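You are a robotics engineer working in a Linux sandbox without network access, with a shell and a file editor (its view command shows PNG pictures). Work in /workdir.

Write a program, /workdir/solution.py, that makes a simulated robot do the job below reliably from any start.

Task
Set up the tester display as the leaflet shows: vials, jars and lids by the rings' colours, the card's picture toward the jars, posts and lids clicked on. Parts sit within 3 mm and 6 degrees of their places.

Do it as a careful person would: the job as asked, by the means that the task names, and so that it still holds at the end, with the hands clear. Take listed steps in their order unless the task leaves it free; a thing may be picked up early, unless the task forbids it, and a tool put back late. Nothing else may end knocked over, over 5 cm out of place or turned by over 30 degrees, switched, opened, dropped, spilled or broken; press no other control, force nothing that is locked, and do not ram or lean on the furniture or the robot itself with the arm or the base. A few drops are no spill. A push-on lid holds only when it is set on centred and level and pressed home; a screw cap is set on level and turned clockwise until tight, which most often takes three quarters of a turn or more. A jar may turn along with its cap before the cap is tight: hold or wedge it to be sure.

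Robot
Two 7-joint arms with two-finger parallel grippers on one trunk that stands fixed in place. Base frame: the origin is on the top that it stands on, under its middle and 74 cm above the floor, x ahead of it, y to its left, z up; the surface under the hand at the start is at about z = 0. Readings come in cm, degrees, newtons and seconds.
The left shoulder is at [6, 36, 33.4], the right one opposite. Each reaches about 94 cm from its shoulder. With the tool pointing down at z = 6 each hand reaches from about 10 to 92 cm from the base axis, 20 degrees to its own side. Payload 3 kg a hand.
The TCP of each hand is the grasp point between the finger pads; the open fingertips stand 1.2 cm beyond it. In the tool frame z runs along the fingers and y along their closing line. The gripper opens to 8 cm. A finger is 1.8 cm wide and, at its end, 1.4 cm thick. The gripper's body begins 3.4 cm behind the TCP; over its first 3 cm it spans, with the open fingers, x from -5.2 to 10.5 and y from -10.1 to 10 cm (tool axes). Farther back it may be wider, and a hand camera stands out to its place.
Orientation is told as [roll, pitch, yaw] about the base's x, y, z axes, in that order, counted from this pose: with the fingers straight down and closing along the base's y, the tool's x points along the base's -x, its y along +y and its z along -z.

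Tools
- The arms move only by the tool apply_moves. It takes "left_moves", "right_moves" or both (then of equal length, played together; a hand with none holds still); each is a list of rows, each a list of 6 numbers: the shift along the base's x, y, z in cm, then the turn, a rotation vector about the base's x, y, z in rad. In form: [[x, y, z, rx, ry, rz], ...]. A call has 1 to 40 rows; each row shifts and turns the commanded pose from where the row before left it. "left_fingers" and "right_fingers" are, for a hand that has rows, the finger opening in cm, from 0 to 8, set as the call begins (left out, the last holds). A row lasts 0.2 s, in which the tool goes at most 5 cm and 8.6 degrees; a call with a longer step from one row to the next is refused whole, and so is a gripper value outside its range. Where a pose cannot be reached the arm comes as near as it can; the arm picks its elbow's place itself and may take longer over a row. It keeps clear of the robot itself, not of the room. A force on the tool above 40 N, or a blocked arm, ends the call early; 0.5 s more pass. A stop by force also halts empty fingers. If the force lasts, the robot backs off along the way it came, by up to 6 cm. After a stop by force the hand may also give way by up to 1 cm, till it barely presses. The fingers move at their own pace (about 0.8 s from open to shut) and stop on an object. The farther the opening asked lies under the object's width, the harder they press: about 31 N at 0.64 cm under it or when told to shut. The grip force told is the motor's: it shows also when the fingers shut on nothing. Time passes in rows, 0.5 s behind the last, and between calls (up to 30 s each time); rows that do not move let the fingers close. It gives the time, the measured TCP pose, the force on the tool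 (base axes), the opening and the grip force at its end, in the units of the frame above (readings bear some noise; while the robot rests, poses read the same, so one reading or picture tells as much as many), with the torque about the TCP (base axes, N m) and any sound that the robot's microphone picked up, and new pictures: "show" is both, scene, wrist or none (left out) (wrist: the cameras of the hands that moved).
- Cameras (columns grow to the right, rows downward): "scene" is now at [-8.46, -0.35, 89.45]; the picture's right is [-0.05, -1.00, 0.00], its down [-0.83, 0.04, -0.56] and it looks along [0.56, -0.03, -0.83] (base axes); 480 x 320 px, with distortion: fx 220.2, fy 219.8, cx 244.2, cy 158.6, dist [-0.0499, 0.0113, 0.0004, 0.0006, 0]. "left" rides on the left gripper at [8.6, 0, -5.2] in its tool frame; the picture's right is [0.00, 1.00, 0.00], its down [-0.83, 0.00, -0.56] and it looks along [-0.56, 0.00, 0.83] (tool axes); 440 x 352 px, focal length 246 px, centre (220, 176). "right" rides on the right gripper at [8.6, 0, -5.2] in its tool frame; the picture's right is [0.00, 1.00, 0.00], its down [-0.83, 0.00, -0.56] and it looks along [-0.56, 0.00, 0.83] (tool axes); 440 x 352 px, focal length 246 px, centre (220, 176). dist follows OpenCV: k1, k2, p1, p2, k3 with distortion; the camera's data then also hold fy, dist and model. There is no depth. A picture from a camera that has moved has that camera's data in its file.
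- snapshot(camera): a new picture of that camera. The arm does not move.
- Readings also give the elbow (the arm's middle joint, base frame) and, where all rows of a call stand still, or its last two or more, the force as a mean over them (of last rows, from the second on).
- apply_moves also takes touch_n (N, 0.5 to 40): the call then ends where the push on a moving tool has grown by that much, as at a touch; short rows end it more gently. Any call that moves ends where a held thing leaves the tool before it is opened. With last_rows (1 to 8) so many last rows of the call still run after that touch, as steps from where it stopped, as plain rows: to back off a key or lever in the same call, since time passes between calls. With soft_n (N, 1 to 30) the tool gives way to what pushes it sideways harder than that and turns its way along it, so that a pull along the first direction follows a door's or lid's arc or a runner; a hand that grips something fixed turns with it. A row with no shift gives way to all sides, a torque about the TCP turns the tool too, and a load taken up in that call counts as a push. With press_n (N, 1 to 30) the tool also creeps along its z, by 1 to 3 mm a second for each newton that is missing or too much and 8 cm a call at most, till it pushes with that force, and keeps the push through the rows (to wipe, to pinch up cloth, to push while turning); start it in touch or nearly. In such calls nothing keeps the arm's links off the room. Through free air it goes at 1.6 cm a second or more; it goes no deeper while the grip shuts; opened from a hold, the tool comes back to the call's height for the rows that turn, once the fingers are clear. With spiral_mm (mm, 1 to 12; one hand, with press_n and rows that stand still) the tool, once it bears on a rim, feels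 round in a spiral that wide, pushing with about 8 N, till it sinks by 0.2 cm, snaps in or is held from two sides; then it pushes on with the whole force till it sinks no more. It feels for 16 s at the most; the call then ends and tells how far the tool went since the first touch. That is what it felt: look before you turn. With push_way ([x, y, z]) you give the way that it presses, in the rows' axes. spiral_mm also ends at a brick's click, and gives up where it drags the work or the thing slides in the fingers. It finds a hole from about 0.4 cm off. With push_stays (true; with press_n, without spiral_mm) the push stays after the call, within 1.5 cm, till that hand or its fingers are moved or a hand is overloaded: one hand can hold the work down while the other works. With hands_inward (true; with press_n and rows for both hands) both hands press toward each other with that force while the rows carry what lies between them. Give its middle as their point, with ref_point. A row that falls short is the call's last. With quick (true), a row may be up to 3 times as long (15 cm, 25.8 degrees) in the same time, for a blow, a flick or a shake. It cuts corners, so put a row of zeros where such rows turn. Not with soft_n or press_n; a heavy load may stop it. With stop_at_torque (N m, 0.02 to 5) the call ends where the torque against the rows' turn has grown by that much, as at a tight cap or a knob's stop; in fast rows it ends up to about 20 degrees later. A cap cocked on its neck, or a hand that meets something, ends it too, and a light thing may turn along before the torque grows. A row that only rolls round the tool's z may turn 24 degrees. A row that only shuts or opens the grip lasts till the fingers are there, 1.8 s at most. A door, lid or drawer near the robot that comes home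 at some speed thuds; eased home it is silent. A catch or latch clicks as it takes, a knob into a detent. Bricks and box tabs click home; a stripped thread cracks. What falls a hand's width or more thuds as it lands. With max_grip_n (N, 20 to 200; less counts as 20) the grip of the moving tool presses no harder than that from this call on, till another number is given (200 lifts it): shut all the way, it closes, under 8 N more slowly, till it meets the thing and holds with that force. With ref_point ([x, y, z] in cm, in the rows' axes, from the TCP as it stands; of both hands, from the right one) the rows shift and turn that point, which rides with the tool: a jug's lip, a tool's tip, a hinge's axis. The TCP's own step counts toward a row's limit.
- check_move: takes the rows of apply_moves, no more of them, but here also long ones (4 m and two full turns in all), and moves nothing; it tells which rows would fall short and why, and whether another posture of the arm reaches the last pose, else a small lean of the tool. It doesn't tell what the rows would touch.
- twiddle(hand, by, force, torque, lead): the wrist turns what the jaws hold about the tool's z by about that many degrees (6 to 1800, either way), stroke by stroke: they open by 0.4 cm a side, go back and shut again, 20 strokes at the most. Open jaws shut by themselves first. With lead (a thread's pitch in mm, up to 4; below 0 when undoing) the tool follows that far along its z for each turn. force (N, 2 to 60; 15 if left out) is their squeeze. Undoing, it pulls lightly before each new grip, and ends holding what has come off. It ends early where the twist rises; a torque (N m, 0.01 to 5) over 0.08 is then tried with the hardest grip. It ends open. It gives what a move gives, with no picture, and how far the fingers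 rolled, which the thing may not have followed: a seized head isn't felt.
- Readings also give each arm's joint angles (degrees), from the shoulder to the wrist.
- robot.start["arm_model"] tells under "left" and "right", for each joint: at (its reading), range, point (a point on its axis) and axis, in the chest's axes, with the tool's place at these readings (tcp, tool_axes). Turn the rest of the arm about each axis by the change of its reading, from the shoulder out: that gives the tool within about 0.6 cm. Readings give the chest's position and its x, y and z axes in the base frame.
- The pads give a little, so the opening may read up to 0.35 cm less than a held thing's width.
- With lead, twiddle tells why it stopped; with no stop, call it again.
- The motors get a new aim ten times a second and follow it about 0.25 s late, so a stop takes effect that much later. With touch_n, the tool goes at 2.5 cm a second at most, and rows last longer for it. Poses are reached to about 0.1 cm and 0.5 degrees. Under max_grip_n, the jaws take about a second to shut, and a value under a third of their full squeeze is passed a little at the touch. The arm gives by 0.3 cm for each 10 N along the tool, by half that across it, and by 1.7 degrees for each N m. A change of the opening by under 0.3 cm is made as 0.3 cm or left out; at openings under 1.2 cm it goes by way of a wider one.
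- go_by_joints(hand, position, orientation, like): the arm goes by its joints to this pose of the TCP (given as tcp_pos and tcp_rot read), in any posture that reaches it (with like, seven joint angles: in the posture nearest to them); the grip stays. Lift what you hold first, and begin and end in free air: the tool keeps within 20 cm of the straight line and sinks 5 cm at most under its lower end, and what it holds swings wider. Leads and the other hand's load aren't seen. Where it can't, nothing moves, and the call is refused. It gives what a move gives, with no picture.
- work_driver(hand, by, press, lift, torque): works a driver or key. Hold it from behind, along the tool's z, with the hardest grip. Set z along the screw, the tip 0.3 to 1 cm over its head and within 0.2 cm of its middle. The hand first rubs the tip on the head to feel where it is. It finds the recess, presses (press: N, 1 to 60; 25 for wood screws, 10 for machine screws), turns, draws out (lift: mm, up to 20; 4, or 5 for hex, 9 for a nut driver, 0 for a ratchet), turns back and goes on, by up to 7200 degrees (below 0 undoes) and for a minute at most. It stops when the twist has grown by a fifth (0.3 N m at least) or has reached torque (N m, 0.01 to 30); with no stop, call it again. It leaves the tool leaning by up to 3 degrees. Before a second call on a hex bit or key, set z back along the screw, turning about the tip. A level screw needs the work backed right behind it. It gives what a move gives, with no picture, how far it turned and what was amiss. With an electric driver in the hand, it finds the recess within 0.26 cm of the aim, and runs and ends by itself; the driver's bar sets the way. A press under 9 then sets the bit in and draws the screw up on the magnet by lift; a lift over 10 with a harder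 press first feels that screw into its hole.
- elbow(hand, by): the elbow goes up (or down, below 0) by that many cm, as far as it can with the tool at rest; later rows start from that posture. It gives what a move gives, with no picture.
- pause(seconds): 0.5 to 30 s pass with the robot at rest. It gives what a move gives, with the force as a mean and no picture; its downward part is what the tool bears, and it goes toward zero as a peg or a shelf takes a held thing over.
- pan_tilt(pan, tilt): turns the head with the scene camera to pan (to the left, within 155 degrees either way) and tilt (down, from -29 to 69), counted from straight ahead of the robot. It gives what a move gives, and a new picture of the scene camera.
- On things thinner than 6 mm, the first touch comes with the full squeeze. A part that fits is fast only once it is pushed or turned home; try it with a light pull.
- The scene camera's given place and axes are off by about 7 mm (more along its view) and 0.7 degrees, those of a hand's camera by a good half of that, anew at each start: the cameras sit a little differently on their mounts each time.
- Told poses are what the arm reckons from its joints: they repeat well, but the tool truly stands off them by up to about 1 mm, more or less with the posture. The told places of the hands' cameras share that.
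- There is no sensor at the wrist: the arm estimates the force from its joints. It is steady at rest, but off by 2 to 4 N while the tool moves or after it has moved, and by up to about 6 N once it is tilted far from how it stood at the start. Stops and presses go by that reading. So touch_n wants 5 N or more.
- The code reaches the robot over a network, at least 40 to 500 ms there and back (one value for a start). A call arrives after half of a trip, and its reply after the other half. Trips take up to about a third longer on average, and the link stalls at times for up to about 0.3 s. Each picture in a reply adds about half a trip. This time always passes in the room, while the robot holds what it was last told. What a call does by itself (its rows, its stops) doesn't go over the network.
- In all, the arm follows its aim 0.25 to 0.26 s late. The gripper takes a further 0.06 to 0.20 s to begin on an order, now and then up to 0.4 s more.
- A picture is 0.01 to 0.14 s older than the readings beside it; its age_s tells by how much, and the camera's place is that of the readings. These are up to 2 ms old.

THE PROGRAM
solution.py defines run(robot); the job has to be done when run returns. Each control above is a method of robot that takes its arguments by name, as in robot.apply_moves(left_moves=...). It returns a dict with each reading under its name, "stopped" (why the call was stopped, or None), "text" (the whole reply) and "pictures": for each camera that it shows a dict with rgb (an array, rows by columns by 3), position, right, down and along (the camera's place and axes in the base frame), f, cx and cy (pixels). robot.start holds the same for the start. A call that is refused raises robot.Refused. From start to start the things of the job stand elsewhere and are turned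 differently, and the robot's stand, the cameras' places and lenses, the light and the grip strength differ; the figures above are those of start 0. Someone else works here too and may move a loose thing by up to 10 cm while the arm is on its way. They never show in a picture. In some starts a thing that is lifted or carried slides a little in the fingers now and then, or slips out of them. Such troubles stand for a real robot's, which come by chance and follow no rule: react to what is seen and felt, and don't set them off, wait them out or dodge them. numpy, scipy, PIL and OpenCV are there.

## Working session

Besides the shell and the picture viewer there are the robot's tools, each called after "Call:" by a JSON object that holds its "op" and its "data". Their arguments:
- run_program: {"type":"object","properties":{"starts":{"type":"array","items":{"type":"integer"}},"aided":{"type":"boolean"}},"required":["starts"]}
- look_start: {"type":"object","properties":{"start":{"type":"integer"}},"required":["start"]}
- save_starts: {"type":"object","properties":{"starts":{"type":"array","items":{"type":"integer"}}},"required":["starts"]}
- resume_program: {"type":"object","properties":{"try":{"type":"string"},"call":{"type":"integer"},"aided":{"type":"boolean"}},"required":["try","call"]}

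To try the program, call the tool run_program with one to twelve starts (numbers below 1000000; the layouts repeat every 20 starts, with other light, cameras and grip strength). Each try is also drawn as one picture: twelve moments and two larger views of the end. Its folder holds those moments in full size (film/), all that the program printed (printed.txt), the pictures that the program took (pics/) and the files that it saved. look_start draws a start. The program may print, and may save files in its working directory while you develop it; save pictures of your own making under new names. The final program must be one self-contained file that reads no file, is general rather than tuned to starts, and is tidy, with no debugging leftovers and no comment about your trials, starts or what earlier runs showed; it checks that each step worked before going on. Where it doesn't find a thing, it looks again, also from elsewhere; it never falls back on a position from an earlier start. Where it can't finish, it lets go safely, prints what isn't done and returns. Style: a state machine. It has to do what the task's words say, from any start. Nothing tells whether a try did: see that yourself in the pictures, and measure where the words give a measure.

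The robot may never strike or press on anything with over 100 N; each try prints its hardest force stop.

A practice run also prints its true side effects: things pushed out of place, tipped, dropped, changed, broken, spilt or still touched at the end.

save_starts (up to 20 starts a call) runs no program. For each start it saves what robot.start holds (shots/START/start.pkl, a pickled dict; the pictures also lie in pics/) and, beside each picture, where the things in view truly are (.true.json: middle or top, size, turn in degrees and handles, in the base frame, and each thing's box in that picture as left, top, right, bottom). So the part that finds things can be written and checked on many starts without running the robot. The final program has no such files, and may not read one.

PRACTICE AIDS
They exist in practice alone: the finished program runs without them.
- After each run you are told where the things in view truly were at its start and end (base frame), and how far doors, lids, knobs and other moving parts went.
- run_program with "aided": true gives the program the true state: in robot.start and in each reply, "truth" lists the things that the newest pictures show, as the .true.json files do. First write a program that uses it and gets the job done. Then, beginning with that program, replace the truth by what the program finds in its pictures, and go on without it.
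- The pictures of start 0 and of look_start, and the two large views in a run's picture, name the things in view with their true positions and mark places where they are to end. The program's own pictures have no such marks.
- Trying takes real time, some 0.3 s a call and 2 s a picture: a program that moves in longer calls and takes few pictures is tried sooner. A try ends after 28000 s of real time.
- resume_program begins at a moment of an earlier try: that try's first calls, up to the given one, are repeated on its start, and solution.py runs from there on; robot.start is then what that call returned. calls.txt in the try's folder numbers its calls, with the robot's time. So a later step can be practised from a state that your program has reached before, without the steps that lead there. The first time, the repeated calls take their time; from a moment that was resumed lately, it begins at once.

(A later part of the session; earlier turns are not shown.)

```bash
cd /workdir/dev && cat p4_arm.py p5_world.py | tail -n +331; cat p6_plan.py
```

```text
    def __init__(self, fixtures):
        self.plinth = Thing("plinth", plinth_shape(COLOURS))
        self.parts, self.fixtures = [], list(fixtures)
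        self.footing = [(0.0, 0.0)]         # points that are known to be on the table

    def list_parts(self, ring_colours):
        """The parts and their places, in the leaflet's order."""
        plinth = self.plinth
        riser = Thing("riser", riser_shape(), None, plinth, upright(0, RISER_ROW, PLINTH_TOP))
        columns = list(zip(ring_colours, COLUMNS))
        jars = [Thing("jar", jar_shape(colour), colour, plinth, upright(x, RING_ROW, PLINTH_TOP)) for colour, x in columns]
        self.parts = [
            *(Thing("post", post_shape(), None, plinth, upright(x, POST_ROW, PLINTH_TOP)) for x in both_ways(POST_SPAN)),
            riser,
            Thing("card", card_shape(), None, plinth, upright(0, POST_ROW, PLINTH_TOP + SLOT_FLOOR)),
            *(Thing("vial", vial_shape(colour), colour, riser, upright(x, 0, RISER_TOP)) for colour, x in columns),
            *jars,
            *(Thing("lid", lid_shape(jar.colour), jar.colour, jar, upright(0, 0, JAR_SHOULDER)) for jar in jars)]

    def bodies(self, *but):
        """Everything to keep off, a missing part included where it was last seen."""
        things = [thing for thing in (self.plinth, *self.parts) if thing.pose is not None and thing not in but]
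        return [(thing.shape, thing.pose) for thing in things] + self.fixtures

    def carry_along(self, base, pose):
        """Gives a thing a new pose, and moves what is set on it likewise."""
        for part in self.parts:
            if part.placed and part.base is base:
                self.carry_along(part, pose @ inverse(base.pose) @ part.pose)
        base.pose = pose

    def match(self, view, thing, doubt=None, quick=False):
        pose = upright(*thing.pose[:2, 3], 0, yaw_of(thing.pose)) if thing is self.plinth else thing.pose
        doubt = thing.looseness if doubt is None else doubt
        match = (fit if quick else best_fit)(view, thing.shape, pose, doubt, self.bodies(thing))
        if thing.colour and not has_colour(view, thing.shape, match.pose, self.bodies(thing), thing.colour):
            match.quality = 0.0
        return match

    def find(self, view, thing, middle, radius):
        """The best match for a thing in a region, unless a surer find stands there already."""
        best, others = Match(np.eye(4)), self.bodies(thing)
        for poses in self.guesses(view, thing, middle, radius):
            for pose in poses:
                match = fit(view, thing.shape, pose, thing.looseness, others, reaches=(7, 4, 3, 2, 1.5))
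                leans, lowest = 15 < tilt_of(match.pose) % 90 < 75, apply(match.pose, thing.shape.skin)[:, 2].min()
                if (thing.kind == "post" and lowest > 4.5) or np.linalg.norm(match.pose[:2, 3]) > REACH:
                    continue                    # nothing would bear it there
                if thing.dropped and (leans or lowest > 2.0):
                    match.painted *= 0.85       # it is less likely to lean, or to lie on top of something
                if (match.score > max(best.score, SURE) and self.has_room(thing, match)
                        and (not thing.colour or has_colour(view, thing.shape, match.pose, others, thing.colour))
                        and (thing.kind != "lid" or stands_out(view, thing.shape, match.pose, others, thing.colour))):
                    best = match
            if best.score > CERTAIN:
                break
        if thing.kind == "post" and tilt_of(best.pose) > 45 and slot_at_foot(view, best.pose, thing.pose):
            best.pose = best.pose @ pose_of(2 * thing.shape.middle, turn("y", 180))
        return best

    def guesses(self, view, thing, middle, radius):
        """Poses to try, for one way of resting after another. Only a dropped part can lie on the display."""
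        known = [] if thing.pose is None else [thing.pose, thing.seat_pose()] if thing.dropped else [thing.pose]
        if thing.kind in RIMS:
            places = search_rims(view, RIMS[thing.kind], BOARD_TOP + 2 * thing.shape.half[2], middle, radius)
            flips = range(0, thing.shape.symmetry, 180)
            yield known + [upright(x, y, BOARD_TOP, yaw + flip) for x, y, yaw in places for flip in flips]
        elif thing is self.plinth:
            poses = search(view, thing.shape.core, np.eye(4), middle, radius)
            yield [pose @ upright(0, 0, 0, flip) for pose in poses for flip in (0, 180)]
        else:
            for rest in rests_of(thing):
                if thing.kind == "post" and tilt_of(rest) > 80:
                    poses = search_lying(view, thing.shape, rest, middle, radius)
                else:
                    poses = search(view, thing.shape, rest, middle, radius, thing.colour)
                if thing.kind == "post" and thing.dropped and tilt_of(rest) < 1:
                    poses += search(view, POST_ON_WHITE, upright(0, 0, PLINTH_TOP), self.plinth.middle, 12.0, gain=3.0)
                yield known + [self.on_top(view, thing, pose) if thing.dropped else pose for pose in poses]
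                known = []

    def on_top(self, view, thing, pose):
        """A pose moved toward the eye until it rests on the display and not within it."""
        toward = view.eye - apply(pose, thing.shape.middle)
        while pose[2, 3] < view.eye[2] / 2 and self.sinks_in(thing, pose, 0.1):
            pose = shifted(pose, 0.25 * toward / toward[2])
        return pose

    def sinks_in(self, thing, pose, depth):
        display = [other for other in (self.plinth, *self.parts) if other is self.plinth or other.placed]
        return any(gap_between(thing.shape, pose, other.shape.core if thing.dropped else other.shape, other.pose, 0.0) < -depth
                   for other in display if other is not thing)

    def rivals(self, thing, pose):
        """The loose parts that are thought to stand where a thing is seen."""
        return [other for other in self.parts if other is not thing and other.score and not other.placed
                and (gap_between(thing.shape, pose, other.shape, other.pose, 0.0) < -0.35
                     or np.linalg.norm(apply(pose, thing.shape.middle) - other.middle) < 1.5)]

    def is_twin(self, thing, pose):
        """Whether what is seen at a pose is another part of the same kind that is already set."""
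        return any(np.linalg.norm(apply(pose, thing.shape.middle) - other.middle) < 1.5
                   for other in self.parts if other.placed and other.kind == thing.kind and other is not thing)

    def has_room(self, thing, match):
        sunk = thing is not self.plinth and self.sinks_in(thing, match.pose, 0.7 if thing.dropped else 0.35)
        return (not sunk and not self.is_twin(thing, match.pose)
                and all(rival.score < match.score - 0.1 for rival in self.rivals(thing, match.pose)))

    def adopt(self, thing, match):
        """Takes a find as the thing's new pose; whatever was thought to stand there is missing."""
        for rival in self.rivals(thing, match.pose):
            rival.score = 0.0
        if thing.pose is not None:
            match.pose = thing.shape.nearest_alike(match.pose, thing.pose)
        thing.score = 0.0
        thing.observe(match)

    def discover(self, view, thing, middle, radius, to_beat=0.0):
        match = self.find(view, thing, middle, radius)
        if match.score > to_beat:
            self.adopt(thing, match)
        return match.score > to_beat

    def follow(self, view, thing, careful=False):
        """Brings a loose thing's pose up to date. False if the view should show it and does not."""
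        edge_on = thing.kind == "card" and shows_picture(view, thing.pose) is None
        match = self.match(view, thing, SEATED if edge_on else None, quick=not careful)
        if match.in_view < 0.4 or (edge_on and match.quality > LIKELY):
            return True
        if match.quality < (CERTAIN if careful else LIKELY):
            found = self.find(view, thing, thing.middle, 12.0)
            if found.score > match.score + 0.1:
                self.adopt(thing, found)
                return True
        if match.quality > LIKELY:
            thing.observe(match)
        return match.quality > LIKELY

    def update(self, view, but=None):
        """Follows the loose parts near the camera."""
        for part in self.parts:
            if (part.score and not part.placed and part is not but and np.linalg.norm(part.middle - view.eye) < 48
                    and view.inside(view.project(part.middle))):
                self.follow(view, part)

    def scan(self, view, middle, radius):
        """Searches a region for the missing parts, the large ones first, and for better matches of the others."""
        for _ in range(2):
            wanted = sorted((part for part in self.parts if part.score < 0.88 and not part.placed),
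                            key=lambda part: part.colour is not None)
            if not [part for part in wanted if self.discover(view, part, middle, radius, part.score + 0.05)]:
                break

    def places_to_search(self, scene):
        """Spots that together cover the work area, first those that show the most wood and colour."""
        points = grid(self.plinth.middle, WORK_RADIUS, 1.5, 1.5)
        points = points[scene.inside(scene.project(points))]
        seen = scene.channels_at(scene.project(points))
        weights = 0.03 + seen[:, CHANNELS.index("wood")] + 10 * seen[:, CHANNELS.index("coloured")]
        spots = grid(self.plinth.middle, WORK_RADIUS - 15, 4.0, 1.5)
        cover = ramp(np.linalg.norm(spots[:, None] - points, axis=2), 26, 8)
        for _ in range(10):
            best = (cover @ weights).argmax()
            weights = weights * (1 - cover[best]) ** 2
            yield spots[best]


def bare_spots(view, footing, middle, radius, size):
    """Points on the table or a board around which the view shows nothing but even ground."""
    spots, table = [], cv2.convexHull(np.array(footing, np.float32))
    for spot in grid(middle, radius, 2.5, BOARD_TOP / 2):
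        points = grid(spot, size, 0.7, spot[2])
        if (cv2.pointPolygonTest(table, spot[:2].tolist(), False) > 0 and view.inside(view.project(points)).all()
                and (view.meets(points, view.blockers)[0] > 0).all()):
            seen = view.channels_at(view.project(points), blur=1)
            wood, light = seen[:, CHANNELS.index("wood")], seen[:, CHANNELS.index("light")]
            if np.ptp(wood) < 0.6 and np.ptp(light) < 0.7 and seen[:, CHANNELS.index("coloured")].max() < 0.5:
                spots.append(spot * [1, 1, 2 * (wood.mean() > 0.5)])
    return spots


def clutter_in(scene, middle):
    """The yellow cloth that lies beside the work, as columns to keep off."""
    points = grid(middle, WORK_RADIUS + 10, 1.0, 4.0)
    points = points[scene.inside(scene.project(points))]
    column, row = np.rint(scene.project(points)).astype(int).T
    cells, counts = np.unique(np.round(points[scene.yellow[row, column] > 0.5, :2] / 5), axis=0, return_counts=True)
    return [(Shape([Tube("cloth", 3.0, (0, 7.0))]), upright(*(5 * cell), 0)) for cell in cells[counts > 10]]


def best_match(view, shape, middle, radius):
    """The best match for a large thing that stands on the table."""
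    doubt = covariance_of((2, 2, 0.5, 0.7, 0.7, 6))
    matches = [fit(view, shape, pose, doubt, reaches=(9, 6, 4, 3, 2, 1.5))
               for pose in search(view, shape, np.eye(4), middle, radius)]
    return max(matches, key=lambda match: match.score, default=Match(np.eye(4)))


def read_rings(sightings):
    """The turn (0 or 180) that puts the plinth's rings on its side of -y, and their colours along x."""
    angle = np.linspace(0, 2 * np.pi, 24, endpoint=False)
    circle = np.column_stack([2.13 * np.cos(angle), 2.13 * np.sin(angle), np.full(len(angle), 2.0)])
    rings = np.array([circle + [x, RING_ROW, 0] for x in COLUMNS])
    readings = []
    for flip in (0, 180):
        shown = 0
        for view, pose in sightings:
            points = apply(pose @ upright(0, 0, 0, flip), rings)
            shown = shown + view.channels_at(view.project(points))[..., :len(COLOURS)].mean(axis=1) / len(sightings)
        order = linear_sum_assignment(-shown)
        readings.append((shown[order].mean(), flip, [COLOURS[index] for index in order[1]]))
    strength, flip, colours = max(readings)
    if strength < 0.15:
        raise Trouble("the rings' colours cannot be made out")
    return flip, colours


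def calibrate(views, shape, guesses):
    """How a hand's camera really sits on its mount, and the pose of the thing that all views show."""
    doubt = covariance_of((1, 1, 1, 1.5, 1.5, 3))
    seen = [(view, max((fit(view, shape, pose, doubt, reaches=(9, 5, 3, 2, 1.5, 1.5)) for pose in guesses),
                       key=lambda match: match.quality)) for view in views]
    seen = [(view, match, np.linalg.cholesky(np.linalg.inv(match.covariance)).T)
            for view, match in seen if match.quality > CERTAIN]
    if len(seen) < 3:
        raise Trouble("too few views show the plinth well")
    start = upright(*seen[0][1].pose[:2, 3], 0, yaw_of(seen[0][1].pose))
    spreads = np.array([0.6, 0.6, 0.6, *np.radians([0.7] * 3), 9, 9, 0.04, *np.radians([0.1, 0.1, 30])])

    def misses(values):
        mount, pose = nudged(np.eye(4), values[:6]), nudged(start, values[6:])
        return np.array([twist_between(match.pose, view.pose @ inverse(view.told @ mount) @ pose) for view, match, _ in seen])

    def residuals(values):
        return np.concatenate([*(weight @ miss for (_, _, weight), miss in zip(seen, misses(values))), values / spreads])

    values = least_squares(residuals, np.zeros(12), x_scale=spreads, loss="soft_l1", f_scale=2.0).x
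    if np.linalg.norm(misses(values)[:, :3], axis=1).max() > 0.3:
        raise Trouble("the views of the plinth disagree")
    return nudged(np.eye(4), values[:6]), nudged(start, values[6:])


# --------------------------------------------------------------------------------- planning


@dataclass(frozen=True)
class Grip:
    """Where the TCP is in the part's frame, how the hand is turned there, and the width it spans."""
    z: float
    width: float
    x: float = 0.0
    heading: float = 0.0
    lean: float = 0.0
    aside: float = 0.0      # how far the TCP is off the part's axis, toward the side that the hand leans to
    cost: float = 0.0

    @property
    def pose(self):
        leaning = pose_of((-np.sign(self.lean) * self.aside, 0, 0), tool_axes(0, self.lean))
        return upright(self.x, 0, self.z, self.heading) @ leaning


def lying_grips(heights, width, aside, heading=0, leans=(48, -70, 43, -76, 55, 90, -90)):
    """Grips for a part that lies: from the side of its top, or else from straight above."""
    return [Grip(z, width, 0, heading, lean, aside, 1.0 + 0.1 * rank + 0.2 * place)
            for place, z in enumerate(heights) for rank, lean in enumerate(leans)]


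GRIPS = {
    "post": [Grip(6.0, 1.8), Grip(6.0, 2.6, heading=90, cost=0.4), Grip(6.4, 1.8, lean=15, cost=0.6),
             *(Grip(6.2, 1.8, lean=lean, cost=0.8) for lean in both_ways(30)),
             *lying_grips([6.0], 1.8, 0.35), *lying_grips([6.0], 2.6, 0.72, heading=90)],
    "riser": [Grip(2.8, 4.4), *(Grip(4.3, 2.94, x, heading=90, cost=1.5) for x in both_ways(2.9)),
              *(Grip(4.45, 2.94, x, heading=90, lean=lean, cost=4.0) for x in both_ways(2.9) for lean in both_ways(20))],
    "card": [Grip(7.2, 0.4), Grip(7.2, 0.4, heading=180)],
    "vial": [Grip(3.6, 2.2, lean=10), Grip(5.6, 1.44, lean=10, cost=0.6), Grip(3.9, 2.2, lean=-38, cost=0.9),
             *lying_grips([3.3, 4.0], 2.2, 0.55)],
    "jar": [Grip(2.35, 3.74, lean=8), Grip(2.45, 3.74, lean=16, cost=0.4), Grip(2.35, 3.74, cost=0.4),
            Grip(0.4, 3.74, lean=188), Grip(0.3, 3.74, lean=196, cost=0.4), Grip(0.4, 3.74, lean=180, cost=0.4),
            *lying_grips([2.6], 3.74, 0.6, leans=(-60, 33)), *lying_grips([1.4], 3.74, 0.6, leans=(90, -90, 120, -120))],
    "lid": [Grip(1.5, 3.76, lean=8), Grip(1.6, 3.76, lean=16, cost=0.4), Grip(1.45, 3.76, cost=0.4),
            Grip(-0.2, 3.76, lean=188), Grip(-0.3, 3.76, lean=196, cost=0.4), Grip(-0.15, 3.76, lean=180, cost=0.4),
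            *(Grip(0.1, 3.76, lean=lean, aside=0.5, cost=1.0) for lean in (-150, 150, -135, 135)),
            *lying_grips([1.7], 3.76, 0.3, leans=(33, -55)), *lying_grips([0.9], 3.76, 0.6, leans=(90, -90))]}
SINKS = {"post": 0.93, "riser": 1.15, "card": 1.8, "vial": 1.2, "jar": 0.77, "lid": 0.7}    # how deep each goes in
CLICKS = ("post", "lid")
WIDE_PLAY, CLOSE_PLAY = 1.3, 0.6    # by how much the fingers open beyond a part's width
MOST_SLIDE = 3.5                    # how far a part can slide in the fingers and still be held
MEETING = (54.0, 0.0, 38.0)         # where an overturned part passes from hand to hand
TAKINGS = {"jar": Grip(2.35, 3.74), "lid": Grip(1.5, 3.76)}     # and how it is taken there


@dataclass
class Plan:
    arm: Arm
    grip: Grip
    opening: float
    pick: np.ndarray        # tool poses
    place: np.ndarray
    cost: float


def clearance(shapes, tool, bodies, enough=2.0):
    """The least gap between shapes that ride on the tool and the bodies."""
    return min([enough] + [gap_between(shape, tool @ hold, *body, enough) for shape, hold in shapes for body in bodies])


def hand_shapes(opening):
    return [(HAND_BODY, np.eye(4)), (fingers_shape(opening), np.eye(4))]


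def stance_cost(arm, tool, hand, bodies):
    """How awkward it is to have the hand at a pose: inf if it touches something or is out of reach."""
    lowest = [apply(tool, shape.skin)[:, 2].min() for shape, _ in hand]
    if lowest[0] < BOARD_TOP + 0.2 or lowest[1] < 0.05:
        return np.inf
    postures = [arm.solve(shifted(tool, lift * UP)) for lift in (0, 8)]
    if any(joints is None for joints in postures):
        return np.inf
    gap = clearance(hand, tool, bodies)
    elbow, wrist = arm.forward(postures[0])[2][[3, 5]]
    forearm = np.linspace(elbow, wrist, 6)
    gap = min([gap] + [shape.distance(apply(inverse(pose), forearm)) - 7.5 for shape, pose in bodies if shape.radius > 15])
    if gap < 0.15:
        return np.inf
    return 1.5 * max(0.0, 1.3 - gap) ** 2 + max(0.0, 1 - min(map(arm.leeway, postures)) / 25) ** 2


def cheapest(options, cost_of, limit=np.inf):
    """Of (least cost, option) pairs, the one whose full cost is lowest and under the limit."""
    best = limit, None
    for least, option in sorted(options, key=lambda entry: entry[0]):
        if least >= best[0] - 0.02:
            break
        cost = least + cost_of(option)
        if cost < best[0]:
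            best = cost, option
    return best


def shyness(thing, tool):
    """The cost of going about a step in the same way as when it went wrong."""
    return sum(1.5 * ramp(abs(wrap(heading_of(tool) - heading_of(old))), 60, 10)
               for old in thing.shunned if np.linalg.norm((tool - old)[:2, 3]) < 12)


def tools_for(thing, pose, hold):
    """The tool poses that put a thing at a pose, or at one that looks the same, with the hand above it."""
    tools = [pose @ upright(0, 0, 0, spin) @ inverse(hold) for spin in range(0, 360, thing.shape.symmetry or 15)]
    return [tool for tool in tools if abs(tool[2, 1]) < 0.45 and tool[2, 2] < -0.2]


def needs_hand_over(thing, end, hold):
    """Whether a thing that is to stand upright is held by its underside."""
    return thing.kind in TAKINGS and min(hold[2, 2], end[2, 2]) > 0.6


def plan_hand_over(giver, hold, taking):
    """The cost, and the tool poses at which one hand holds out a part and the other takes it by its top."""
    part, hand = pose_of(MEETING, turn("x", 90 * np.sign(giver.shoulder[1]))), hand_shapes(taking.width + WIDE_PLAY)
    options = [(0, (part @ upright(0, 0, 0, spin) @ inverse(hold), part @ upright(0, 0, 0, spin + across) @ taking.pose))
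               for spin in range(45, 360, 90) for across in (90, -90)]
    return cheapest(options, lambda tools: stance_cost(giver, tools[0], hand, [])
                    + stance_cost(giver.other, tools[1], hand, [(shape, tools[0]) for shape, _ in hand]))


def plan_place(world, arm, thing, end, hold, width):
    """The cost and the tool pose for setting a thing down at a pose; the camera best looks from the display's front."""
    if needs_hand_over(thing, end, hold):
        cost, tools = plan_hand_over(arm, hold, TAKINGS[thing.kind])
        return cost, tools and tools[0]
    front, hand, bodies = yaw_of(world.plinth.pose) + 90, hand_shapes(width + CLOSE_PLAY), world.bodies(thing)
    options = [(0.3 * abs(wrap(heading_of(tool) - front)) / 90 * (not thing.shape.symmetry)
                + 5 * abs(tool[2, 1]) + shyness(thing, tool), tool) for tool in tools_for(thing, end, hold)]
    return cheapest(options, lambda tool: stance_cost(arm, tool, hand, bodies))


def plan_pick(world, arm, thing, start, grip, place, limit):
    """The cost, and the tool pose and opening, for taking a thing with little turning of the wrist till `place`."""
    wrist, sense, middle = arm.solve(place)[6], np.sign(arm.axes[6, 2]), arm.limits[6].mean()
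    hands, bodies = {play: hand_shapes(grip.width + play) for play in (WIDE_PLAY, CLOSE_PLAY)}, world.bodies(thing)
    options = []
    for tool in tools_for(thing, start, inverse(grip.pose)):
        angle = wrist + sense * (arm.bearing_of(place) - heading_of(place) + heading_of(tool) - arm.bearing_of(tool))
        cost = 0.4 * abs(wrap(angle - middle) + middle - wrist) / 180 + 2 * abs(tool[2, 1]) + shyness(thing, tool)
        options += [(cost + 2.0 * (play == CLOSE_PLAY), (tool, play)) for play in hands]
    return cheapest(options, lambda option: stance_cost(arm, option[0], hands[option[1]], bodies), limit)


def plan_transfer(world, arms, thing, start, end, places=None):
    """The best hand and grip for taking a thing from one pose to another, or None.

    `places` keeps the ways of setting it down for further calls with the same end.
    """
    best, places = None, {} if places is None else places
    for grip in GRIPS[thing.kind]:
        for arm in sorted(arms, key=lambda arm: np.linalg.norm(arm.shoulder - start[:3, 3])):
            least, limit = grip.cost + np.linalg.norm(arm.shoulder - start[:3, 3]) / 100, best.cost if best else np.inf
            if least >= limit or not tools_for(thing, start, inverse(grip.pose)):
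                continue
            if (arm, grip) not in places:
                places[arm, grip] = plan_place(world, arm, thing, end, inverse(grip.pose), grip.width)
            place_cost, place = places[arm, grip]
            if place is not None:
                pick_cost, pick = plan_pick(world, arm, thing, start, grip, place, limit - least - place_cost)
                if pick is not None:
                    best = Plan(arm, grip, grip.width + pick[1], pick[0], place, least + place_cost + pick_cost)
    return best


def plan_detour(world, arms, thing, spots):
    """A pose at one of the spots, stood up if need be, from which a thing can go on to its seat; or None."""
    rest, bodies, places = thing.resting_pose(), world.bodies(thing), {}
    lies = tilt_of(rest) > 45
    settling = np.radians(wrap(tilt_of(rest), 90)) * unit(np.cross(rest[:3, 2], UP))
    settled = pose_of(axes=nudged(rest, [0, 0, 0, *settling])[:3, :3])
    settled = shifted(settled, -np.append(apply(settled, thing.shape.middle)[:2], apply(settled, thing.shape.skin)[:, 2].min()))

    def awkwardness(spot):
        room = min([9.0] + [shape.distance(apply(inverse(pose), spot[None])) for shape, pose in bodies])
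        return np.linalg.norm(spot - thing.middle) / 10 - room

    def first_leg(pose):
        plan = plan_transfer(world, arms, thing, rest, pose)
        return plan.cost / 4 if plan else np.inf

    tried, best = [], (np.inf, None)
    for spot in sorted(spots, key=awkwardness):
        if len(tried) < 12 and best[0] > 2.0 and all(np.linalg.norm(spot - other) > 5 for other in tried):
            tried.append(spot)
            poses = [upright(*spot, yaw) @ stance for stance in ([np.eye(4), settled] if lies else [settled])
                     for yaw in (range(0, 360, 30) if thing.shape.symmetry or lies else [0])]
            onward = [(plan_transfer(world, arms, thing, pose, thing.seat_pose(), places), pose) for pose in poses
                      if clearance([(thing.shape, np.eye(4))], pose, bodies) > 1.0]
            better = cheapest([(plan.cost, pose) for plan, pose in onward if plan], first_leg, best[0])
            best = best if better[1] is None else better
    return best[1]


def plan_look(world, arms, point, distance, lean, headings):
    """The hand and tool pose from which a camera sees a point, given (cost, heading) pairs."""
    options = []
    for cost, heading in headings:
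        for more in (0, 15, 30):
            axes = tool_axes(heading, lean + more)
            tool = pose_of(point - axes @ apply(CAMERA_IN_TOOL, (0, -0.08 * distance, distance)), axes)
            options += [(cost + more / 10 + np.linalg.norm(arm.shoulder - point) / 50, (arm, tool)) for arm in arms]
    hand, bodies = hand_shapes(8), world.bodies()
    return cheapest(options, lambda option: 3 * stance_cost(*option, hand, bodies))[1]


def plan_peek(world, arm, view, tried):
    """A tool pose near the first one tried from which the camera should see the plinth past the held part; or None."""
    plinth, hand, bodies = world.plinth, hand_shapes(arm.gap), world.bodies(world.plinth, arm.held)

    def cost_of(tool):
        ahead = copy(view)
        ahead.pose = tool @ inverse(arm.pose) @ view.pose
        in_hand = [(fingers_shape(arm.gap), tool), (arm.held.shape, tool @ arm.hold)]
        in_view = visible_outline(ahead, plinth.shape, plinth.pose, in_hand + bodies)[1]
        return stance_cost(arm, tool, hand, bodies) + 10 * max(0.0, 0.5 - in_view)

    heading = heading_of(tried[0])
    tools = [pose_of(tried[0][:3, 3] + turn("z", heading) @ step, axes)
             for step in product((0, -9, 9), (0, -9, 9), (0, 8)) for axes in (tried[0][:3, :3], tool_axes(heading))]
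    return cheapest([(arm.miss(tool) / 20, tool) for tool in tools if all(apart(tool, old) > 4 for old in tried)], cost_of)[1]


def plan_opening(arm, width, bodies):
    """The widest opening for which the fingers have room where they are."""
    openings = width + CLOSE_PLAY + 0.5 * np.arange(5)
    room = np.minimum.accumulate([clearance(hand_shapes(opening)[1:], arm.pose, bodies, 0.55) for opening in openings])
    return openings[room > room[0] - 0.05][-1]


def plan_route(arm, goal, bodies):
    """The lowest height at which the hand and its load, even if that slides, can cross to above a goal."""
    load = [(arm.held.shape, shifted(arm.hold, (0, 0, slide))) for slide in (0, MOST_SLIDE) if arm.held]
    shapes = hand_shapes(arm.gap) + load
    height, bodies = goal[2, 3], [body for body in bodies if body[0] not in (SHOULDER, NECK)]
    for tool in arm.line(arm.pose, goal, 2.0, 8.0):
        hangs = tool[2, 3] - min(apply(tool @ hold, shape.skin)[:, 2].min() for shape, hold in shapes)
        height = max(height, hangs + BOARD_TOP + 2.0)
        while height < FLYING_HEIGHT and clearance(shapes, raised(tool, height), bodies, 1.5) < 1.5:
            height += 1.0
    return height
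```

```bash
cd /workdir/dev && cat p7_job.py
```

```text
# -------------------------------------------------------------------------------------- job

MOST_TRIES = 10                     # troubles with one part before it is given up
HOVERS = (2.5, 0.9)                 # a held part is measured this far above its seat's rim


class Job:
    """The state machine: each state is a method that returns the next one."""

    def __init__(self, robot):
        self.robot = robot
        self.arms = [Arm(robot, name) for name in ("left", "right")]
        self.arms[1].other, self.arms[0].other = self.arms
        self.arm = self.world = self.part = self.plan = None
        self.goal = None            # the tool's pose with the part in its seat
        self.stopover = None        # where the part is set down first, if it cannot go straight to its seat
        self.origin = None          # the poses of the tool and the part when that was taken
        self.setbacks = self.fumbles = 0        # troubles in all, and since the part was taken
        self.ready = self.inspected = False

    def run(self):
        state = self.survey_table
        while state:
            try:
                state = state()
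            except (Trouble, self.robot.Refused) as trouble:
                print(f"{state.__name__} ({self.part or 'table'}): {trouble}")
                self.setbacks += 1
                state = self.recover if self.setbacks < 60 else self.finish if state != self.finish else None

    # Helpers

    def use(self, arm):
        for other in self.arms:
            if other is not arm:
                other.park()
        self.arm = arm

    def scene_view(self):
        self.use(None)
        picture = self.robot.snapshot(camera="scene")["pictures"]["scene"]
        rgb = np.asarray(picture["rgb"])
        return View(picture, white_balance(rgb[len(rgb) // 3:, rgb.shape[1] // 4:-rgb.shape[1] // 4]))

    def go_to_look(self, point, distance, lean, headings, arms=None):
        """Brings a hand's camera to where it sees a point; tells whether any can get there."""
        choice = plan_look(self.world, arms or self.arms, point, distance, lean, headings)
        if choice:
            self.use(choice[0])
            self.arm.fly(choice[1])
            self.arm.glide(choice[1], fingers=8)
        return bool(choice)

    def go_to_look_down(self, point, wanted):
        """As `go_to_look`, from high up and with a heading near the wanted one."""
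        return self.go_to_look(point, 38, -18, [(abs(wrap(heading - wanted)) / 180, heading) for heading in range(-180, 180, 30)])

    def holds_part(self):
        return self.arm.gap > 0.5 * self.plan.grip.width

    def take_hold(self, pose):
        """Notes that the fingers have shut on the part at a pose. They centre it and square it up between them."""
        arm, planned = self.arm, inverse(self.plan.grip.pose)
        off, swing = twist_between(planned, inverse(arm.pose) @ pose), 0.4 if tilt_of(pose) < 0.1 else 1.5
        arm.held, arm.hold = self.part, nudged(planned, off * [1, 0, 1, 0, 1, 0])
        self.part.believe(arm.pose @ arm.hold, covariance_of((0.1, 0.05, 0.15, 0.3, swing, 0.3), arm.pose[:3, :3]))

    def check_hold(self):
        if not self.holds_part():
            raise Trouble("it has slipped out of the fingers")

    def end_of(self, part):
        return part.seat_pose() if self.stopover is None else self.stopover

    def plan_for(self, part, arms):
        return plan_transfer(self.world, arms, part, part.resting_pose(), self.end_of(part))

    def track_part(self, view):
        """Brings the part's pose up to date, and those of the loose parts around it."""
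        part, world = self.part, self.world
        world.update(view, but=part)
        if not part.score or not world.follow(view, part, careful=True) or world.is_twin(part, part.pose):
            part.score = 0.0
            raise Trouble("it is not where it was")

    def locate_base(self, view, base):
        """Measures the plinth afresh in a view, then what stands between it and a seat; tells whether any shows."""
        world = self.world
        if base is world.plinth:
            match = world.match(view, base)
            if match.in_view > 0.15 and match.quality < LIKELY:
                match = world.find(view, base, base.middle, 12.0)
            below = False
        else:
            below = self.locate_base(view, base.base)
            match = world.match(view, base, SEATED if below else STANDING)
        seen = match.in_view > 0.15 and match.quality > LIKELY and np.trace(match.covariance[:2, :2]) < 0.4 ** 2
        if seen:
            world.carry_along(base, match.pose)
        return seen or below

    def locate_held(self, view):
        """Measures how the part sits in the fingers, in which it may have slid or swung."""
        arm, part = self.arm, self.part
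        if part.kind == "card":
            return
        shape, others = SHADED_POST if part.kind == "post" else part.shape, self.world.bodies(part)
        doubt = covariance_of((0.3, 0.1, 0.4, 0.6, 4, 0.6), arm.pose[:3, :3])
        match = fit(view, shape, part.pose, doubt, others)
        if match.quality < 0.75:
            starts = [shifted(arm.pose @ pose_of((x, 0, 0), turn("y", swing)) @ inverse(self.plan.grip.pose), -drop * UP)
                      for x in (0, -0.4, 0.4) for drop in (0, 0.4, 0.9, 1.5, 2.1, 2.7) for swing in (0, -10, 10)]
            matches = [fit(view, shape, pose, doubt, others, (8, 5, 3, 2, 1.5)) for pose in starts]
            moved = max(matches, key=lambda match: match.score)
            match = moved if moved.quality > max(0.68, match.quality + 0.2) else match
        if match.quality > SURE:
            match.pose = shape.nearest_alike(match.pose, part.pose)
            part.observe(match)
            arm.hold = inverse(arm.pose) @ part.pose

    def has_gone_in(self):
        sink = SINKS[self.part.kind]
        return self.part.pose[2, 3] - self.part.seat_pose()[2, 3] < max(0.6 * sink, sink - 0.45)

    def cross_over(self, goal):
        """Takes the hand and its load up and over to above a pose."""
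        arm = self.arm
        height = plan_route(arm, goal, self.world.bodies(arm.held))
        for pose in (raised(arm.aim, max(height, arm.aim[2, 3])), raised(goal, height)):
            if arm.miss(pose) > 0.3:
                arm.glide(pose, step=3.0)
                self.check_hold()

    def let_go(self):
        """Opens the fingers and draws them off the part."""
        arm, part = self.arm, self.arm.held
        arm.set_fingers(plan_opening(arm, self.plan.grip.width, self.world.bodies(part)))
        arm.held = None
        arm.rise(apply(part.pose, part.shape.skin)[:, 2].max() + 7.0, step=2.0)

    def set_down(self, tool, rest):
        """Sets the held part down on the table or a board, where it comes to the pose `rest`."""
        self.part.tries += 1
        above = shifted(tool, (MOST_SLIDE + 1) * UP)
        self.cross_over(above)
        self.arm.lower(above)
        if not self.arm.touch_down(shifted(tool, -1.0 * UP)):
            raise Trouble("there is nothing under it to stand on")
        self.let_go()
        self.part.believe(rest, LOOSE)
        return self.choose_part

    def look_at_seat(self, view, part):
        """Measures a part that should be in its seat; None if the view does not show it there."""
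        match = self.world.match(view, part, covariance_of((0.3, 0.3, 0.2, 2, 2, 3)))
        if part.kind == "card" and shows_picture(view, match.pose) is False:
            match = fit(view, part.shape, match.pose @ upright(0, 0, 0, 180), SEATED, self.world.bodies(part))
        return match if match.quality > LIKELY and match.in_view > 0.35 else None

    # Getting ready

    def survey_table(self):
        """Finds the plinth and what is in the way, with the head's camera."""
        plinth, leaflet = plinth_shape(COLOURS).core, leaflet_shape()
        for pan, tilt in ((None, None), (0, 56), (20, 52), (-20, 52), (0, 66)):
            if pan is not None:
                self.robot.pan_tilt(pan=pan, tilt=tilt)
            scene = self.scene_view()
            found, stand = best_match(scene, plinth, (45, 0), 45), best_match(scene, leaflet, (25, 0), 45)
            if min(found.score, stand.score) > 0.72:
                break
        if found.score < SURE:
            raise Trouble("the plinth is not in sight")
        fixtures = [(SHOULDER, upright(*arm.shoulder[:2], 0)) for arm in self.arms] + [(NECK, np.eye(4))]
        fixtures += clutter_in(scene, found.pose[:2, 3])
        if stand.score > SURE:
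            fixtures.append((leaflet, stand.pose))
        self.world = World(fixtures)
        self.world.plinth.pose, self.world.plinth.score = found.pose, found.score
        return self.calibrate_cameras

    def calibrate_cameras(self):
        """Each hand looks at the plinth from several sides: that gives its camera's true place and the rings' colours."""
        world, plinth = self.world, self.world.plinth
        for arm in self.arms:
            pictures = []
            for heading, distance, lean in ((0, 34, -12), (110, 26, 0), (-125, 28, -25), (-40, 20, 8)):
                headings = [(abs(off) / 40, heading + off + 30 * self.setbacks) for off in range(-60, 61, 20)]
                if self.go_to_look(plinth.middle, distance, lean, headings, [arm]):
                    pictures.append((arm.picture(), arm.pose))
            if len(pictures) < 3:
                continue
            arm.gains = white_balance(np.hstack([picture["rgb"] for picture, _ in pictures]))
            views = [arm.view(picture) for picture, _ in pictures]
            for view, (_, pose) in zip(views, pictures):
                view.blockers = [(fingers_shape(8), pose)]
            matches = [best_match(view, plinth.shape.core, plinth.middle, 12.0) for view in views]
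            seen = [(view, plinth.shape.core.nearest_alike(match.pose, plinth.pose))
                    for view, match in zip(views, matches) if match.score > SURE]
            if len(seen) < 2:
                raise Trouble(f"the {arm.name} camera does not see the plinth")
            poses = [pose for _, pose in seen]
            if not world.parts:
                flip, colours = read_rings(seen)
                poses = [pose @ upright(0, 0, 0, flip) for pose in poses]
                plinth.shape = plinth_shape(colours)
                world.list_parts(colours)
            arm.mount, plinth.pose = calibrate(views, plinth.shape, poses)
        if not world.parts:
            raise Trouble("no hand gets a look at the plinth")
        self.ready = True
        return self.find_parts

    def find_parts(self):
        """Looks for the missing parts: where they were last seen, then all over the work area."""
        world = self.world

        def spots():
            yield from [part.middle * [1, 1, 0] for part in world.parts if not part.score and part.pose is not None]
            yield from world.places_to_search(self.scene_view())

        for count, spot in enumerate(spots()):
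            if self.go_to_look_down(spot, 50 * (count + self.setbacks)):
                view = self.arm.view()
                world.update(view)
                world.scan(view, spot, 27.0)
            if all(part.score > (CERTAIN if count < 4 and self.part in (None, part) else SURE)
                   for part in world.parts if not part.placed and part.tries < MOST_TRIES):
                break
        for part in world.parts:
            part.tries += 0 if part.score else MOST_TRIES // 2
        world.footing += [part.middle[:2] for part in world.parts if part.score > CERTAIN]
        return self.choose_part

    # One part

    def choose_part(self):
        """The next part in the leaflet's order; of equals one that has fallen, else the easiest."""
        self.stopover, due = None, [part for part in self.world.parts if not part.placed]
        if not due:
            return self.inspect_display
        due = [part for part in due if part.kind == due[0].kind and part.tries < MOST_TRIES]
        if not due:
            return self.finish
        for part in due:
            self.part = part
            if not part.score:
                return self.find_parts
            if part.is_seated(part.pose) and (part.clicked or part.kind not in CLICKS):
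                return self.verify
        plans = [(self.plan_for(part, self.arms), part) for part in due]
        costs = [plan.cost - 100 * (part.dropped or tilt_of(part.pose) > 45) if plan else 100 + part.tries
                 for plan, part in plans]
        self.part = due[int(np.argmin(costs))]
        fallen_post = self.part.kind == "post" and tilt_of(self.part.pose) > 45
        return self.size_up if self.part.kind in ("riser", "card") or fallen_post else self.approach

    def size_up(self):
        """Looks at a long part from its side, which shows both its ends, the card's picture and the post's slot."""
        part, world = self.part, self.world
        length = part.pose[:3, 2 if tilt_of(part.pose) > 45 else 0]
        bearing = np.degrees(np.arctan2(length[1], length[0]))
        headings = [(abs(off) / 30 + 0.3 * (side == (90 if part.tries % 2 else -90)), bearing + side + off)
                    for side in (90, -90) for off in range(-45, 46, 15)]
        if not self.go_to_look(part.middle, 27, {"riser": -15, "card": 0, "post": 8}[part.kind], headings):
            part.score = 0.0
            raise Trouble("no hand gets a look at it")
        view = self.arm.view()
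        world.update(view, but=part)
        if not world.discover(view, part, part.middle, 12.0):
            part.score = 0.0
            raise Trouble("it is not where it was")
        if part.kind == "card":
            facing = shows_picture(view, part.pose)
            if facing is None:
                raise Trouble("its faces are not in view")
            part.pose = part.pose @ upright(0, 0, 0, 0 if facing else 180)
        return self.approach

    def find_stopover(self):
        """Looks for a bare spot for a part that cannot go straight to its seat, or for a loose one in its way."""
        part, world = self.part, self.world
        middle = (part.middle + 10 * unit(world.plinth.middle - part.middle)) * [1, 1, 0]
        if not self.go_to_look_down(middle, 70 * self.setbacks):
            raise Trouble("no hand gets a look at it")
        view = self.arm.view()
        self.track_part(view)
        if self.plan_for(part, self.arms):
            return self.approach
        beside = [other for other in world.parts if other.score and other.colour and not other.placed and other is not part
                  and np.linalg.norm(other.middle - part.middle) < part.shape.radius + 4.5]
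        for thing in [part, *sorted(beside, key=lambda other: np.linalg.norm(other.middle - part.middle))]:
            spots = bare_spots(view, world.footing, middle, 24.0, np.hypot(*np.sort(thing.shape.half)[1:]))
            spots = [spot for spot in spots if thing is part or np.linalg.norm(spot - part.middle) > 12]
            self.stopover = plan_detour(world, self.arms, thing, spots)
            if self.stopover is not None:
                self.part = thing
                return self.approach
        raise Trouble("no grip is free and in reach")

    def approach(self):
        """Comes down over the part in two stages, looking at each, and follows it if it is being moved."""
        part, world = self.part, self.world
        for stage, above in enumerate((10.0, 2.2, 2.2, 2.2, 2.2)):
            plan = self.plan_for(part, [self.arm] if stage else self.arms)
            if plan is None:
                if self.stopover is None and part.kind != "card" and part.tries < MOST_TRIES:
                    part.tries += stage > 0
                    return self.find_stopover
                raise Trouble("no grip is free and in reach")
            self.use(plan.arm)
            self.plan, arm, expected = plan, plan.arm, part.pose
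            pose = raised(plan.pick, apply(part.pose, part.shape.skin)[:, 2].max() + above)
            if not stage:
                backed = shifted(pose, -8 * pose[:3, 2] * [1, 1, 0])        # a camera that leans far looks over the part
                leans_far = (pose @ CAMERA_IN_TOOL)[2, 2] > -0.55
                if leans_far and np.isfinite(stance_cost(arm, backed, hand_shapes(8), world.bodies())):
                    pose = backed
                arm.fly(pose)
                arm.glide(pose, fingers=8)
            else:
                level = raised(pose, arm.pose[2, 3])
                if arm.miss(level) > 2.0:
                    height = plan_route(arm, level, world.bodies())
                    arm.rise(height)
                    arm.glide(raised(pose, height))
                arm.glide(pose, step=1.5, fingers=plan.opening)
            self.track_part(arm.view())
            shift = part.shape.separation(expected, part.pose)
            if shift > 2.5 and part.kind in ("riser", "card"):
                raise Trouble("it has been moved")
            if stage and shift < 0.4:
                return self.grasp
        raise Trouble("it does not stay in place")

    def grasp(self):
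        """Goes down round the part, shuts the fingers, lifts it a little and checks that it is held."""
        arm, part, grip = self.arm, self.part, self.plan.grip
        rest = part.shape.nearest_alike(part.resting_pose(), self.plan.pick @ inverse(grip.pose))
        pick = rest @ grip.pose
        if arm.miss(raised(pick, arm.pose[2, 3])) > 0.25:
            arm.glide(raised(pick, arm.aim[2, 3]))
        if arm.touch_down(pick, newtons=9, step=0.5) and arm.pose[2, 3] > pick[2, 3] + 0.6:
            raise Trouble("the fingers met something on the way down")
        arm.set_fingers(0)
        if not self.holds_part() or abs(arm.gap - grip.width) > 0.45:
            raise Trouble(f"the fingers shut to {arm.gap:.2f} cm, which is not its width")
        if part.kind == "card" and not part.dropped:
            self.world.fixtures.append((holder_shape(), rest))
        self.take_hold(rest)
        self.origin, self.fumbles, part.clicked = (arm.pose, part.pose), 0, False
        arm.glide(shifted(arm.aim, 3.0 * UP), step=1.0)
        self.check_hold()
        return self.carry

    def hand_over(self):
        """Holds out an overturned jar or lid, and has the other hand take it by its top."""
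        giver, taker, part, taking = self.arm, self.arm.other, self.part, TAKINGS[self.part.kind]
        tools = plan_hand_over(giver, giver.hold, taking)[1]
        place = plan_place(self.world, taker, part, self.end_of(part), inverse(taking.pose), taking.width)[1]
        if tools is None or place is None:
            return self.put_back
        grip = inverse(tools[0] @ giver.hold) @ tools[1]
        giver.fly(tools[0])
        self.check_hold()
        self.locate_held(giver.view())
        taker.fly(backed_off(part.pose @ grip, 12))
        taker.glide(backed_off(part.pose @ grip, 4), fingers=taking.width + 2 * WIDE_PLAY)
        if not taker.touch_down(part.pose @ grip, newtons=9, step=0.5):
            taker.set_fingers(0)
        taken = abs(taker.gap - taking.width) < 0.45
        if taken:
            giver.held, self.arm, self.plan.grip = None, taker, taking
            self.take_hold(part.shape.nearest_alike(part.pose, taker.pose @ inverse(taking.pose)))
            self.origin = place, place @ taker.hold
        self.arm.other.set_fingers(8)
        self.arm.other.glide(backed_off(self.arm.other.pose, 12), step=2.0)
        self.arm.other.park()
        self.check_hold()
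        if not taken:
            raise Trouble("the other hand does not get hold of it")
        taker.fly(place)
        self.check_hold()
        return self.carry

    def carry(self):
        """Takes the part to above its seat, or sets it down at its stopover."""
        arm, part, end = self.arm, self.part, self.end_of(self.part)
        if needs_hand_over(part, end, arm.hold):
            return self.hand_over
        place = plan_place(self.world, arm, part, end, arm.hold, self.plan.grip.width)[1]
        if place is None:
            return self.put_back
        if self.stopover is not None:
            return self.set_down(place, end)
        self.cross_over(shifted(place, (SINKS[part.kind] + HOVERS[0]) * UP))
        return self.align

    def align(self):
        """Comes down over the seat in stages; at each, one picture measures both the held part and its seat."""
        arm, part, located, tried = self.arm, self.part, False, []
        for _ in range(7):
            view = arm.view()
            self.locate_held(view)
            located |= self.locate_base(view, part.base)
            if not located:
                tried.append(arm.pose)
                peek = plan_peek(self.world, arm, view, tried)
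                if peek is None:
                    break
                self.cross_over(peek)
                arm.lower(peek)
                continue
            self.goal = part.seat_pose() @ inverse(arm.hold)
            high, low = (shifted(self.goal, (SINKS[part.kind] + above) * UP) for above in HOVERS)
            if arm.miss(low) < 0.5:
                return self.insert
            hover = high if arm.pose[2, 3] > high[2, 3] + 4.0 else low
            if arm.miss(raised(hover, arm.pose[2, 3])) > 1.0:
                if np.isinf(stance_cost(arm, self.goal, hand_shapes(arm.gap), self.world.bodies(part))):
                    return self.carry
                self.cross_over(hover)
            arm.lower(hover)
            self.check_hold()
        raise Trouble("it cannot be brought over its seat" if located else "the display is not seen where it stood")

    def insert(self):
        """Lowers the part until it touches, feels for the seat if it is on the rim, and checks the depth."""
        arm, is_card = self.arm, self.part.kind == "card"
        arm.heard_click = False
        for aside in (0, 0.2, -0.2, 0.4, -0.4) if is_card else (0,):        # a spiral would wedge the card
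            goal = shifted(self.goal, aside * self.goal[:3, 1])
            near = shifted(goal, (SINKS[self.part.kind] + 0.45) * UP)
            arm.glide(near)
            lag = 0.7 * (near - arm.pose)[:3, 3] * [1, 1, 0]        # the joints stop a little short of their aim
            arm.glide(shifted(near, lag - 0.15 * UP))
            arm.touch_down(shifted(goal, lag - 0.3 * UP))
            self.check_hold()
            if self.has_gone_in():
                break
        if not self.has_gone_in() and not is_card:
            arm.press(10, 0.2, spiral_mm=3)
            arm.press(2, 0.6)
            self.check_hold()
        if not self.has_gone_in():
            raise Trouble("it stands on the rim of its seat")
        return self.press if self.part.kind in CLICKS else self.release

    def press(self):
        """Presses a post or lid home, harder each time, until it clicks."""
        arm = self.arm
        for newtons in (11, 17, 22, 27, 30):
            if not arm.heard_click:
                arm.press(newtons, 1.2)
        arm.press(2, 0.8)
        self.part.clicked = arm.heard_click
        if not self.part.clicked:
            raise Trouble("it does not click")
        return self.release

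    def release(self):
        self.let_go()
        return self.verify

    def verify(self):
        """Checks in a picture that the part sits where it should, if need be from the display's front."""
        part, front = self.part, yaw_of(self.world.plinth.pose) + 90
        part.placed, part.pose, seen = True, part.seat_pose(), None
        at_hand = part.kind != "card" and self.arm and np.linalg.norm(self.arm.pose[:3, 3] - part.middle) < 15
        for side in (None, 0, 40, -40)[not at_hand:]:
            if side is not None:
                headings = [(abs(off) / 30, front + side + off) for off in range(-45, 46, 15)]
                if not self.go_to_look(part.middle, 25, -10, headings):
                    continue
            view = self.arm.view()
            match = self.locate_base(view, part.base) and self.look_at_seat(view, part)
            if match and part.kind == "card":
                along = apply(inverse(part.seat_pose()), match.pose[:3, 3])[0]
                if abs(along) > min(0.3, 0.16 + 0.04 * part.tries) and part.is_seated(match.pose @ upright(-along, 0, 0)):
                    part.placed, part.pose = False, part.seat_pose() @ upright(along, 0, 0)
                    return self.centre_card
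            if match and part.is_seated(match.pose):
                part.pose, part.dropped = part.base.pose @ part.seat, False
                print(f"{part}: set")
                return self.choose_part
            seen = match or seen
        part.placed, part.dropped, part.score = False, True, 0.0
        if seen:
            part.observe(seen)
        raise Trouble("it does not sit in its place")

    def centre_card(self):
        """Nothing stops the card sideways: takes it by its top edge and slides it along the slots to the middle."""
        arm, part = self.arm, self.part
        plan = self.plan_for(part, [arm])
        if plan is None:
            raise Trouble("no grip is free and in reach")
        above = shifted(plan.pick, 4 * UP)
        arm.fly(above)
        arm.glide(above, fingers=plan.opening)
        arm.lower(plan.pick)
        arm.set_fingers(0)
        goal = (arm.pose + plan.place - plan.pick)[:3, 3]
        for _ in range(2):
            arm.glide(shifted(arm.aim, goal - arm.pose[:3, 3]))
        arm.set_fingers(plan.opening)
        arm.rise(above[2, 3], step=2.0)
        part.pose, part.tries = part.seat_pose(), part.tries + 1
        return self.choose_part

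    # When something goes wrong, and the end

    def recover(self):
        """Clears the hand and begins the step anew, unless the part is still held."""
        if not self.ready:
            return self.survey_table if self.setbacks < 4 else self.finish
        arm, part = self.arm, self.part
        if part:
            part.tries += 1
            part.shunned += (arm.pose,) if arm else ()
        if arm and arm.held:
            arm.play(STILL)
            if self.holds_part():
                self.fumbles += 1
                return self.draw_back
            arm.held, part.dropped, part.score, part.shunned = None, True, 0.0, ()
        if arm and not arm.parked:
            arm.set_fingers(arm.gap + CLOSE_PLAY)
            arm.rise(FLYING_HEIGHT, step=2.0)
        return self.choose_part

    def draw_back(self):
        """Lifts the held part clear and looks again; after a second trouble it is set down, to be taken anew."""
        arm = self.arm
        if self.fumbles > 5:
            arm.touch_down(raised(arm.pose, 0.0))
            self.let_go()
            return self.choose_part
        arm.rise(PARTS_HEIGHT, step=1.0)
        view = arm.view()
        self.locate_held(view)
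        self.locate_base(view, self.part.base)
        return self.carry if self.fumbles < 2 and self.stopover is None else self.put_back

    def put_back(self):
        """Sets the held part down where it was taken from."""
        return self.set_down(*self.origin)

    def inspect_display(self):
        """Looks the display over from the front; a part on top that no view bears out is verified anew."""
        world, self.part = self.world, None
        if self.inspected:
            return self.finish
        self.inspected, bases = True, [part.base for part in world.parts if part.placed]
        doubtful = [part for part in world.parts if part.placed and part not in bases and part.kind != "post"]
        for side in (20, -20):
            headings = [(abs(off) / 30, yaw_of(world.plinth.pose) + 90 + side + off) for off in range(-45, 46, 15)]
            if doubtful and self.go_to_look(apply(world.plinth.pose, (0, 0, 6)), 30, 0, headings):
                view = self.arm.view()
                if self.locate_base(view, world.plinth):
                    matches = [self.look_at_seat(view, part) for part in doubtful]
                    doubtful = [part for part, match in zip(doubtful, matches) if not (match and part.is_seated(match.pose))]
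        for part in doubtful:
            part.placed = False
        return self.choose_part

    def finish(self):
        if self.arm and self.arm.held:
            self.put_back()
        self.use(None)
        undone = [str(part) for part in self.world.parts if not part.placed] if self.ready else ["everything"]
        print(f"Not done: {', '.join(undone)}" if undone else "The display is set up.")


def run(robot):
    Job(robot).run()
```

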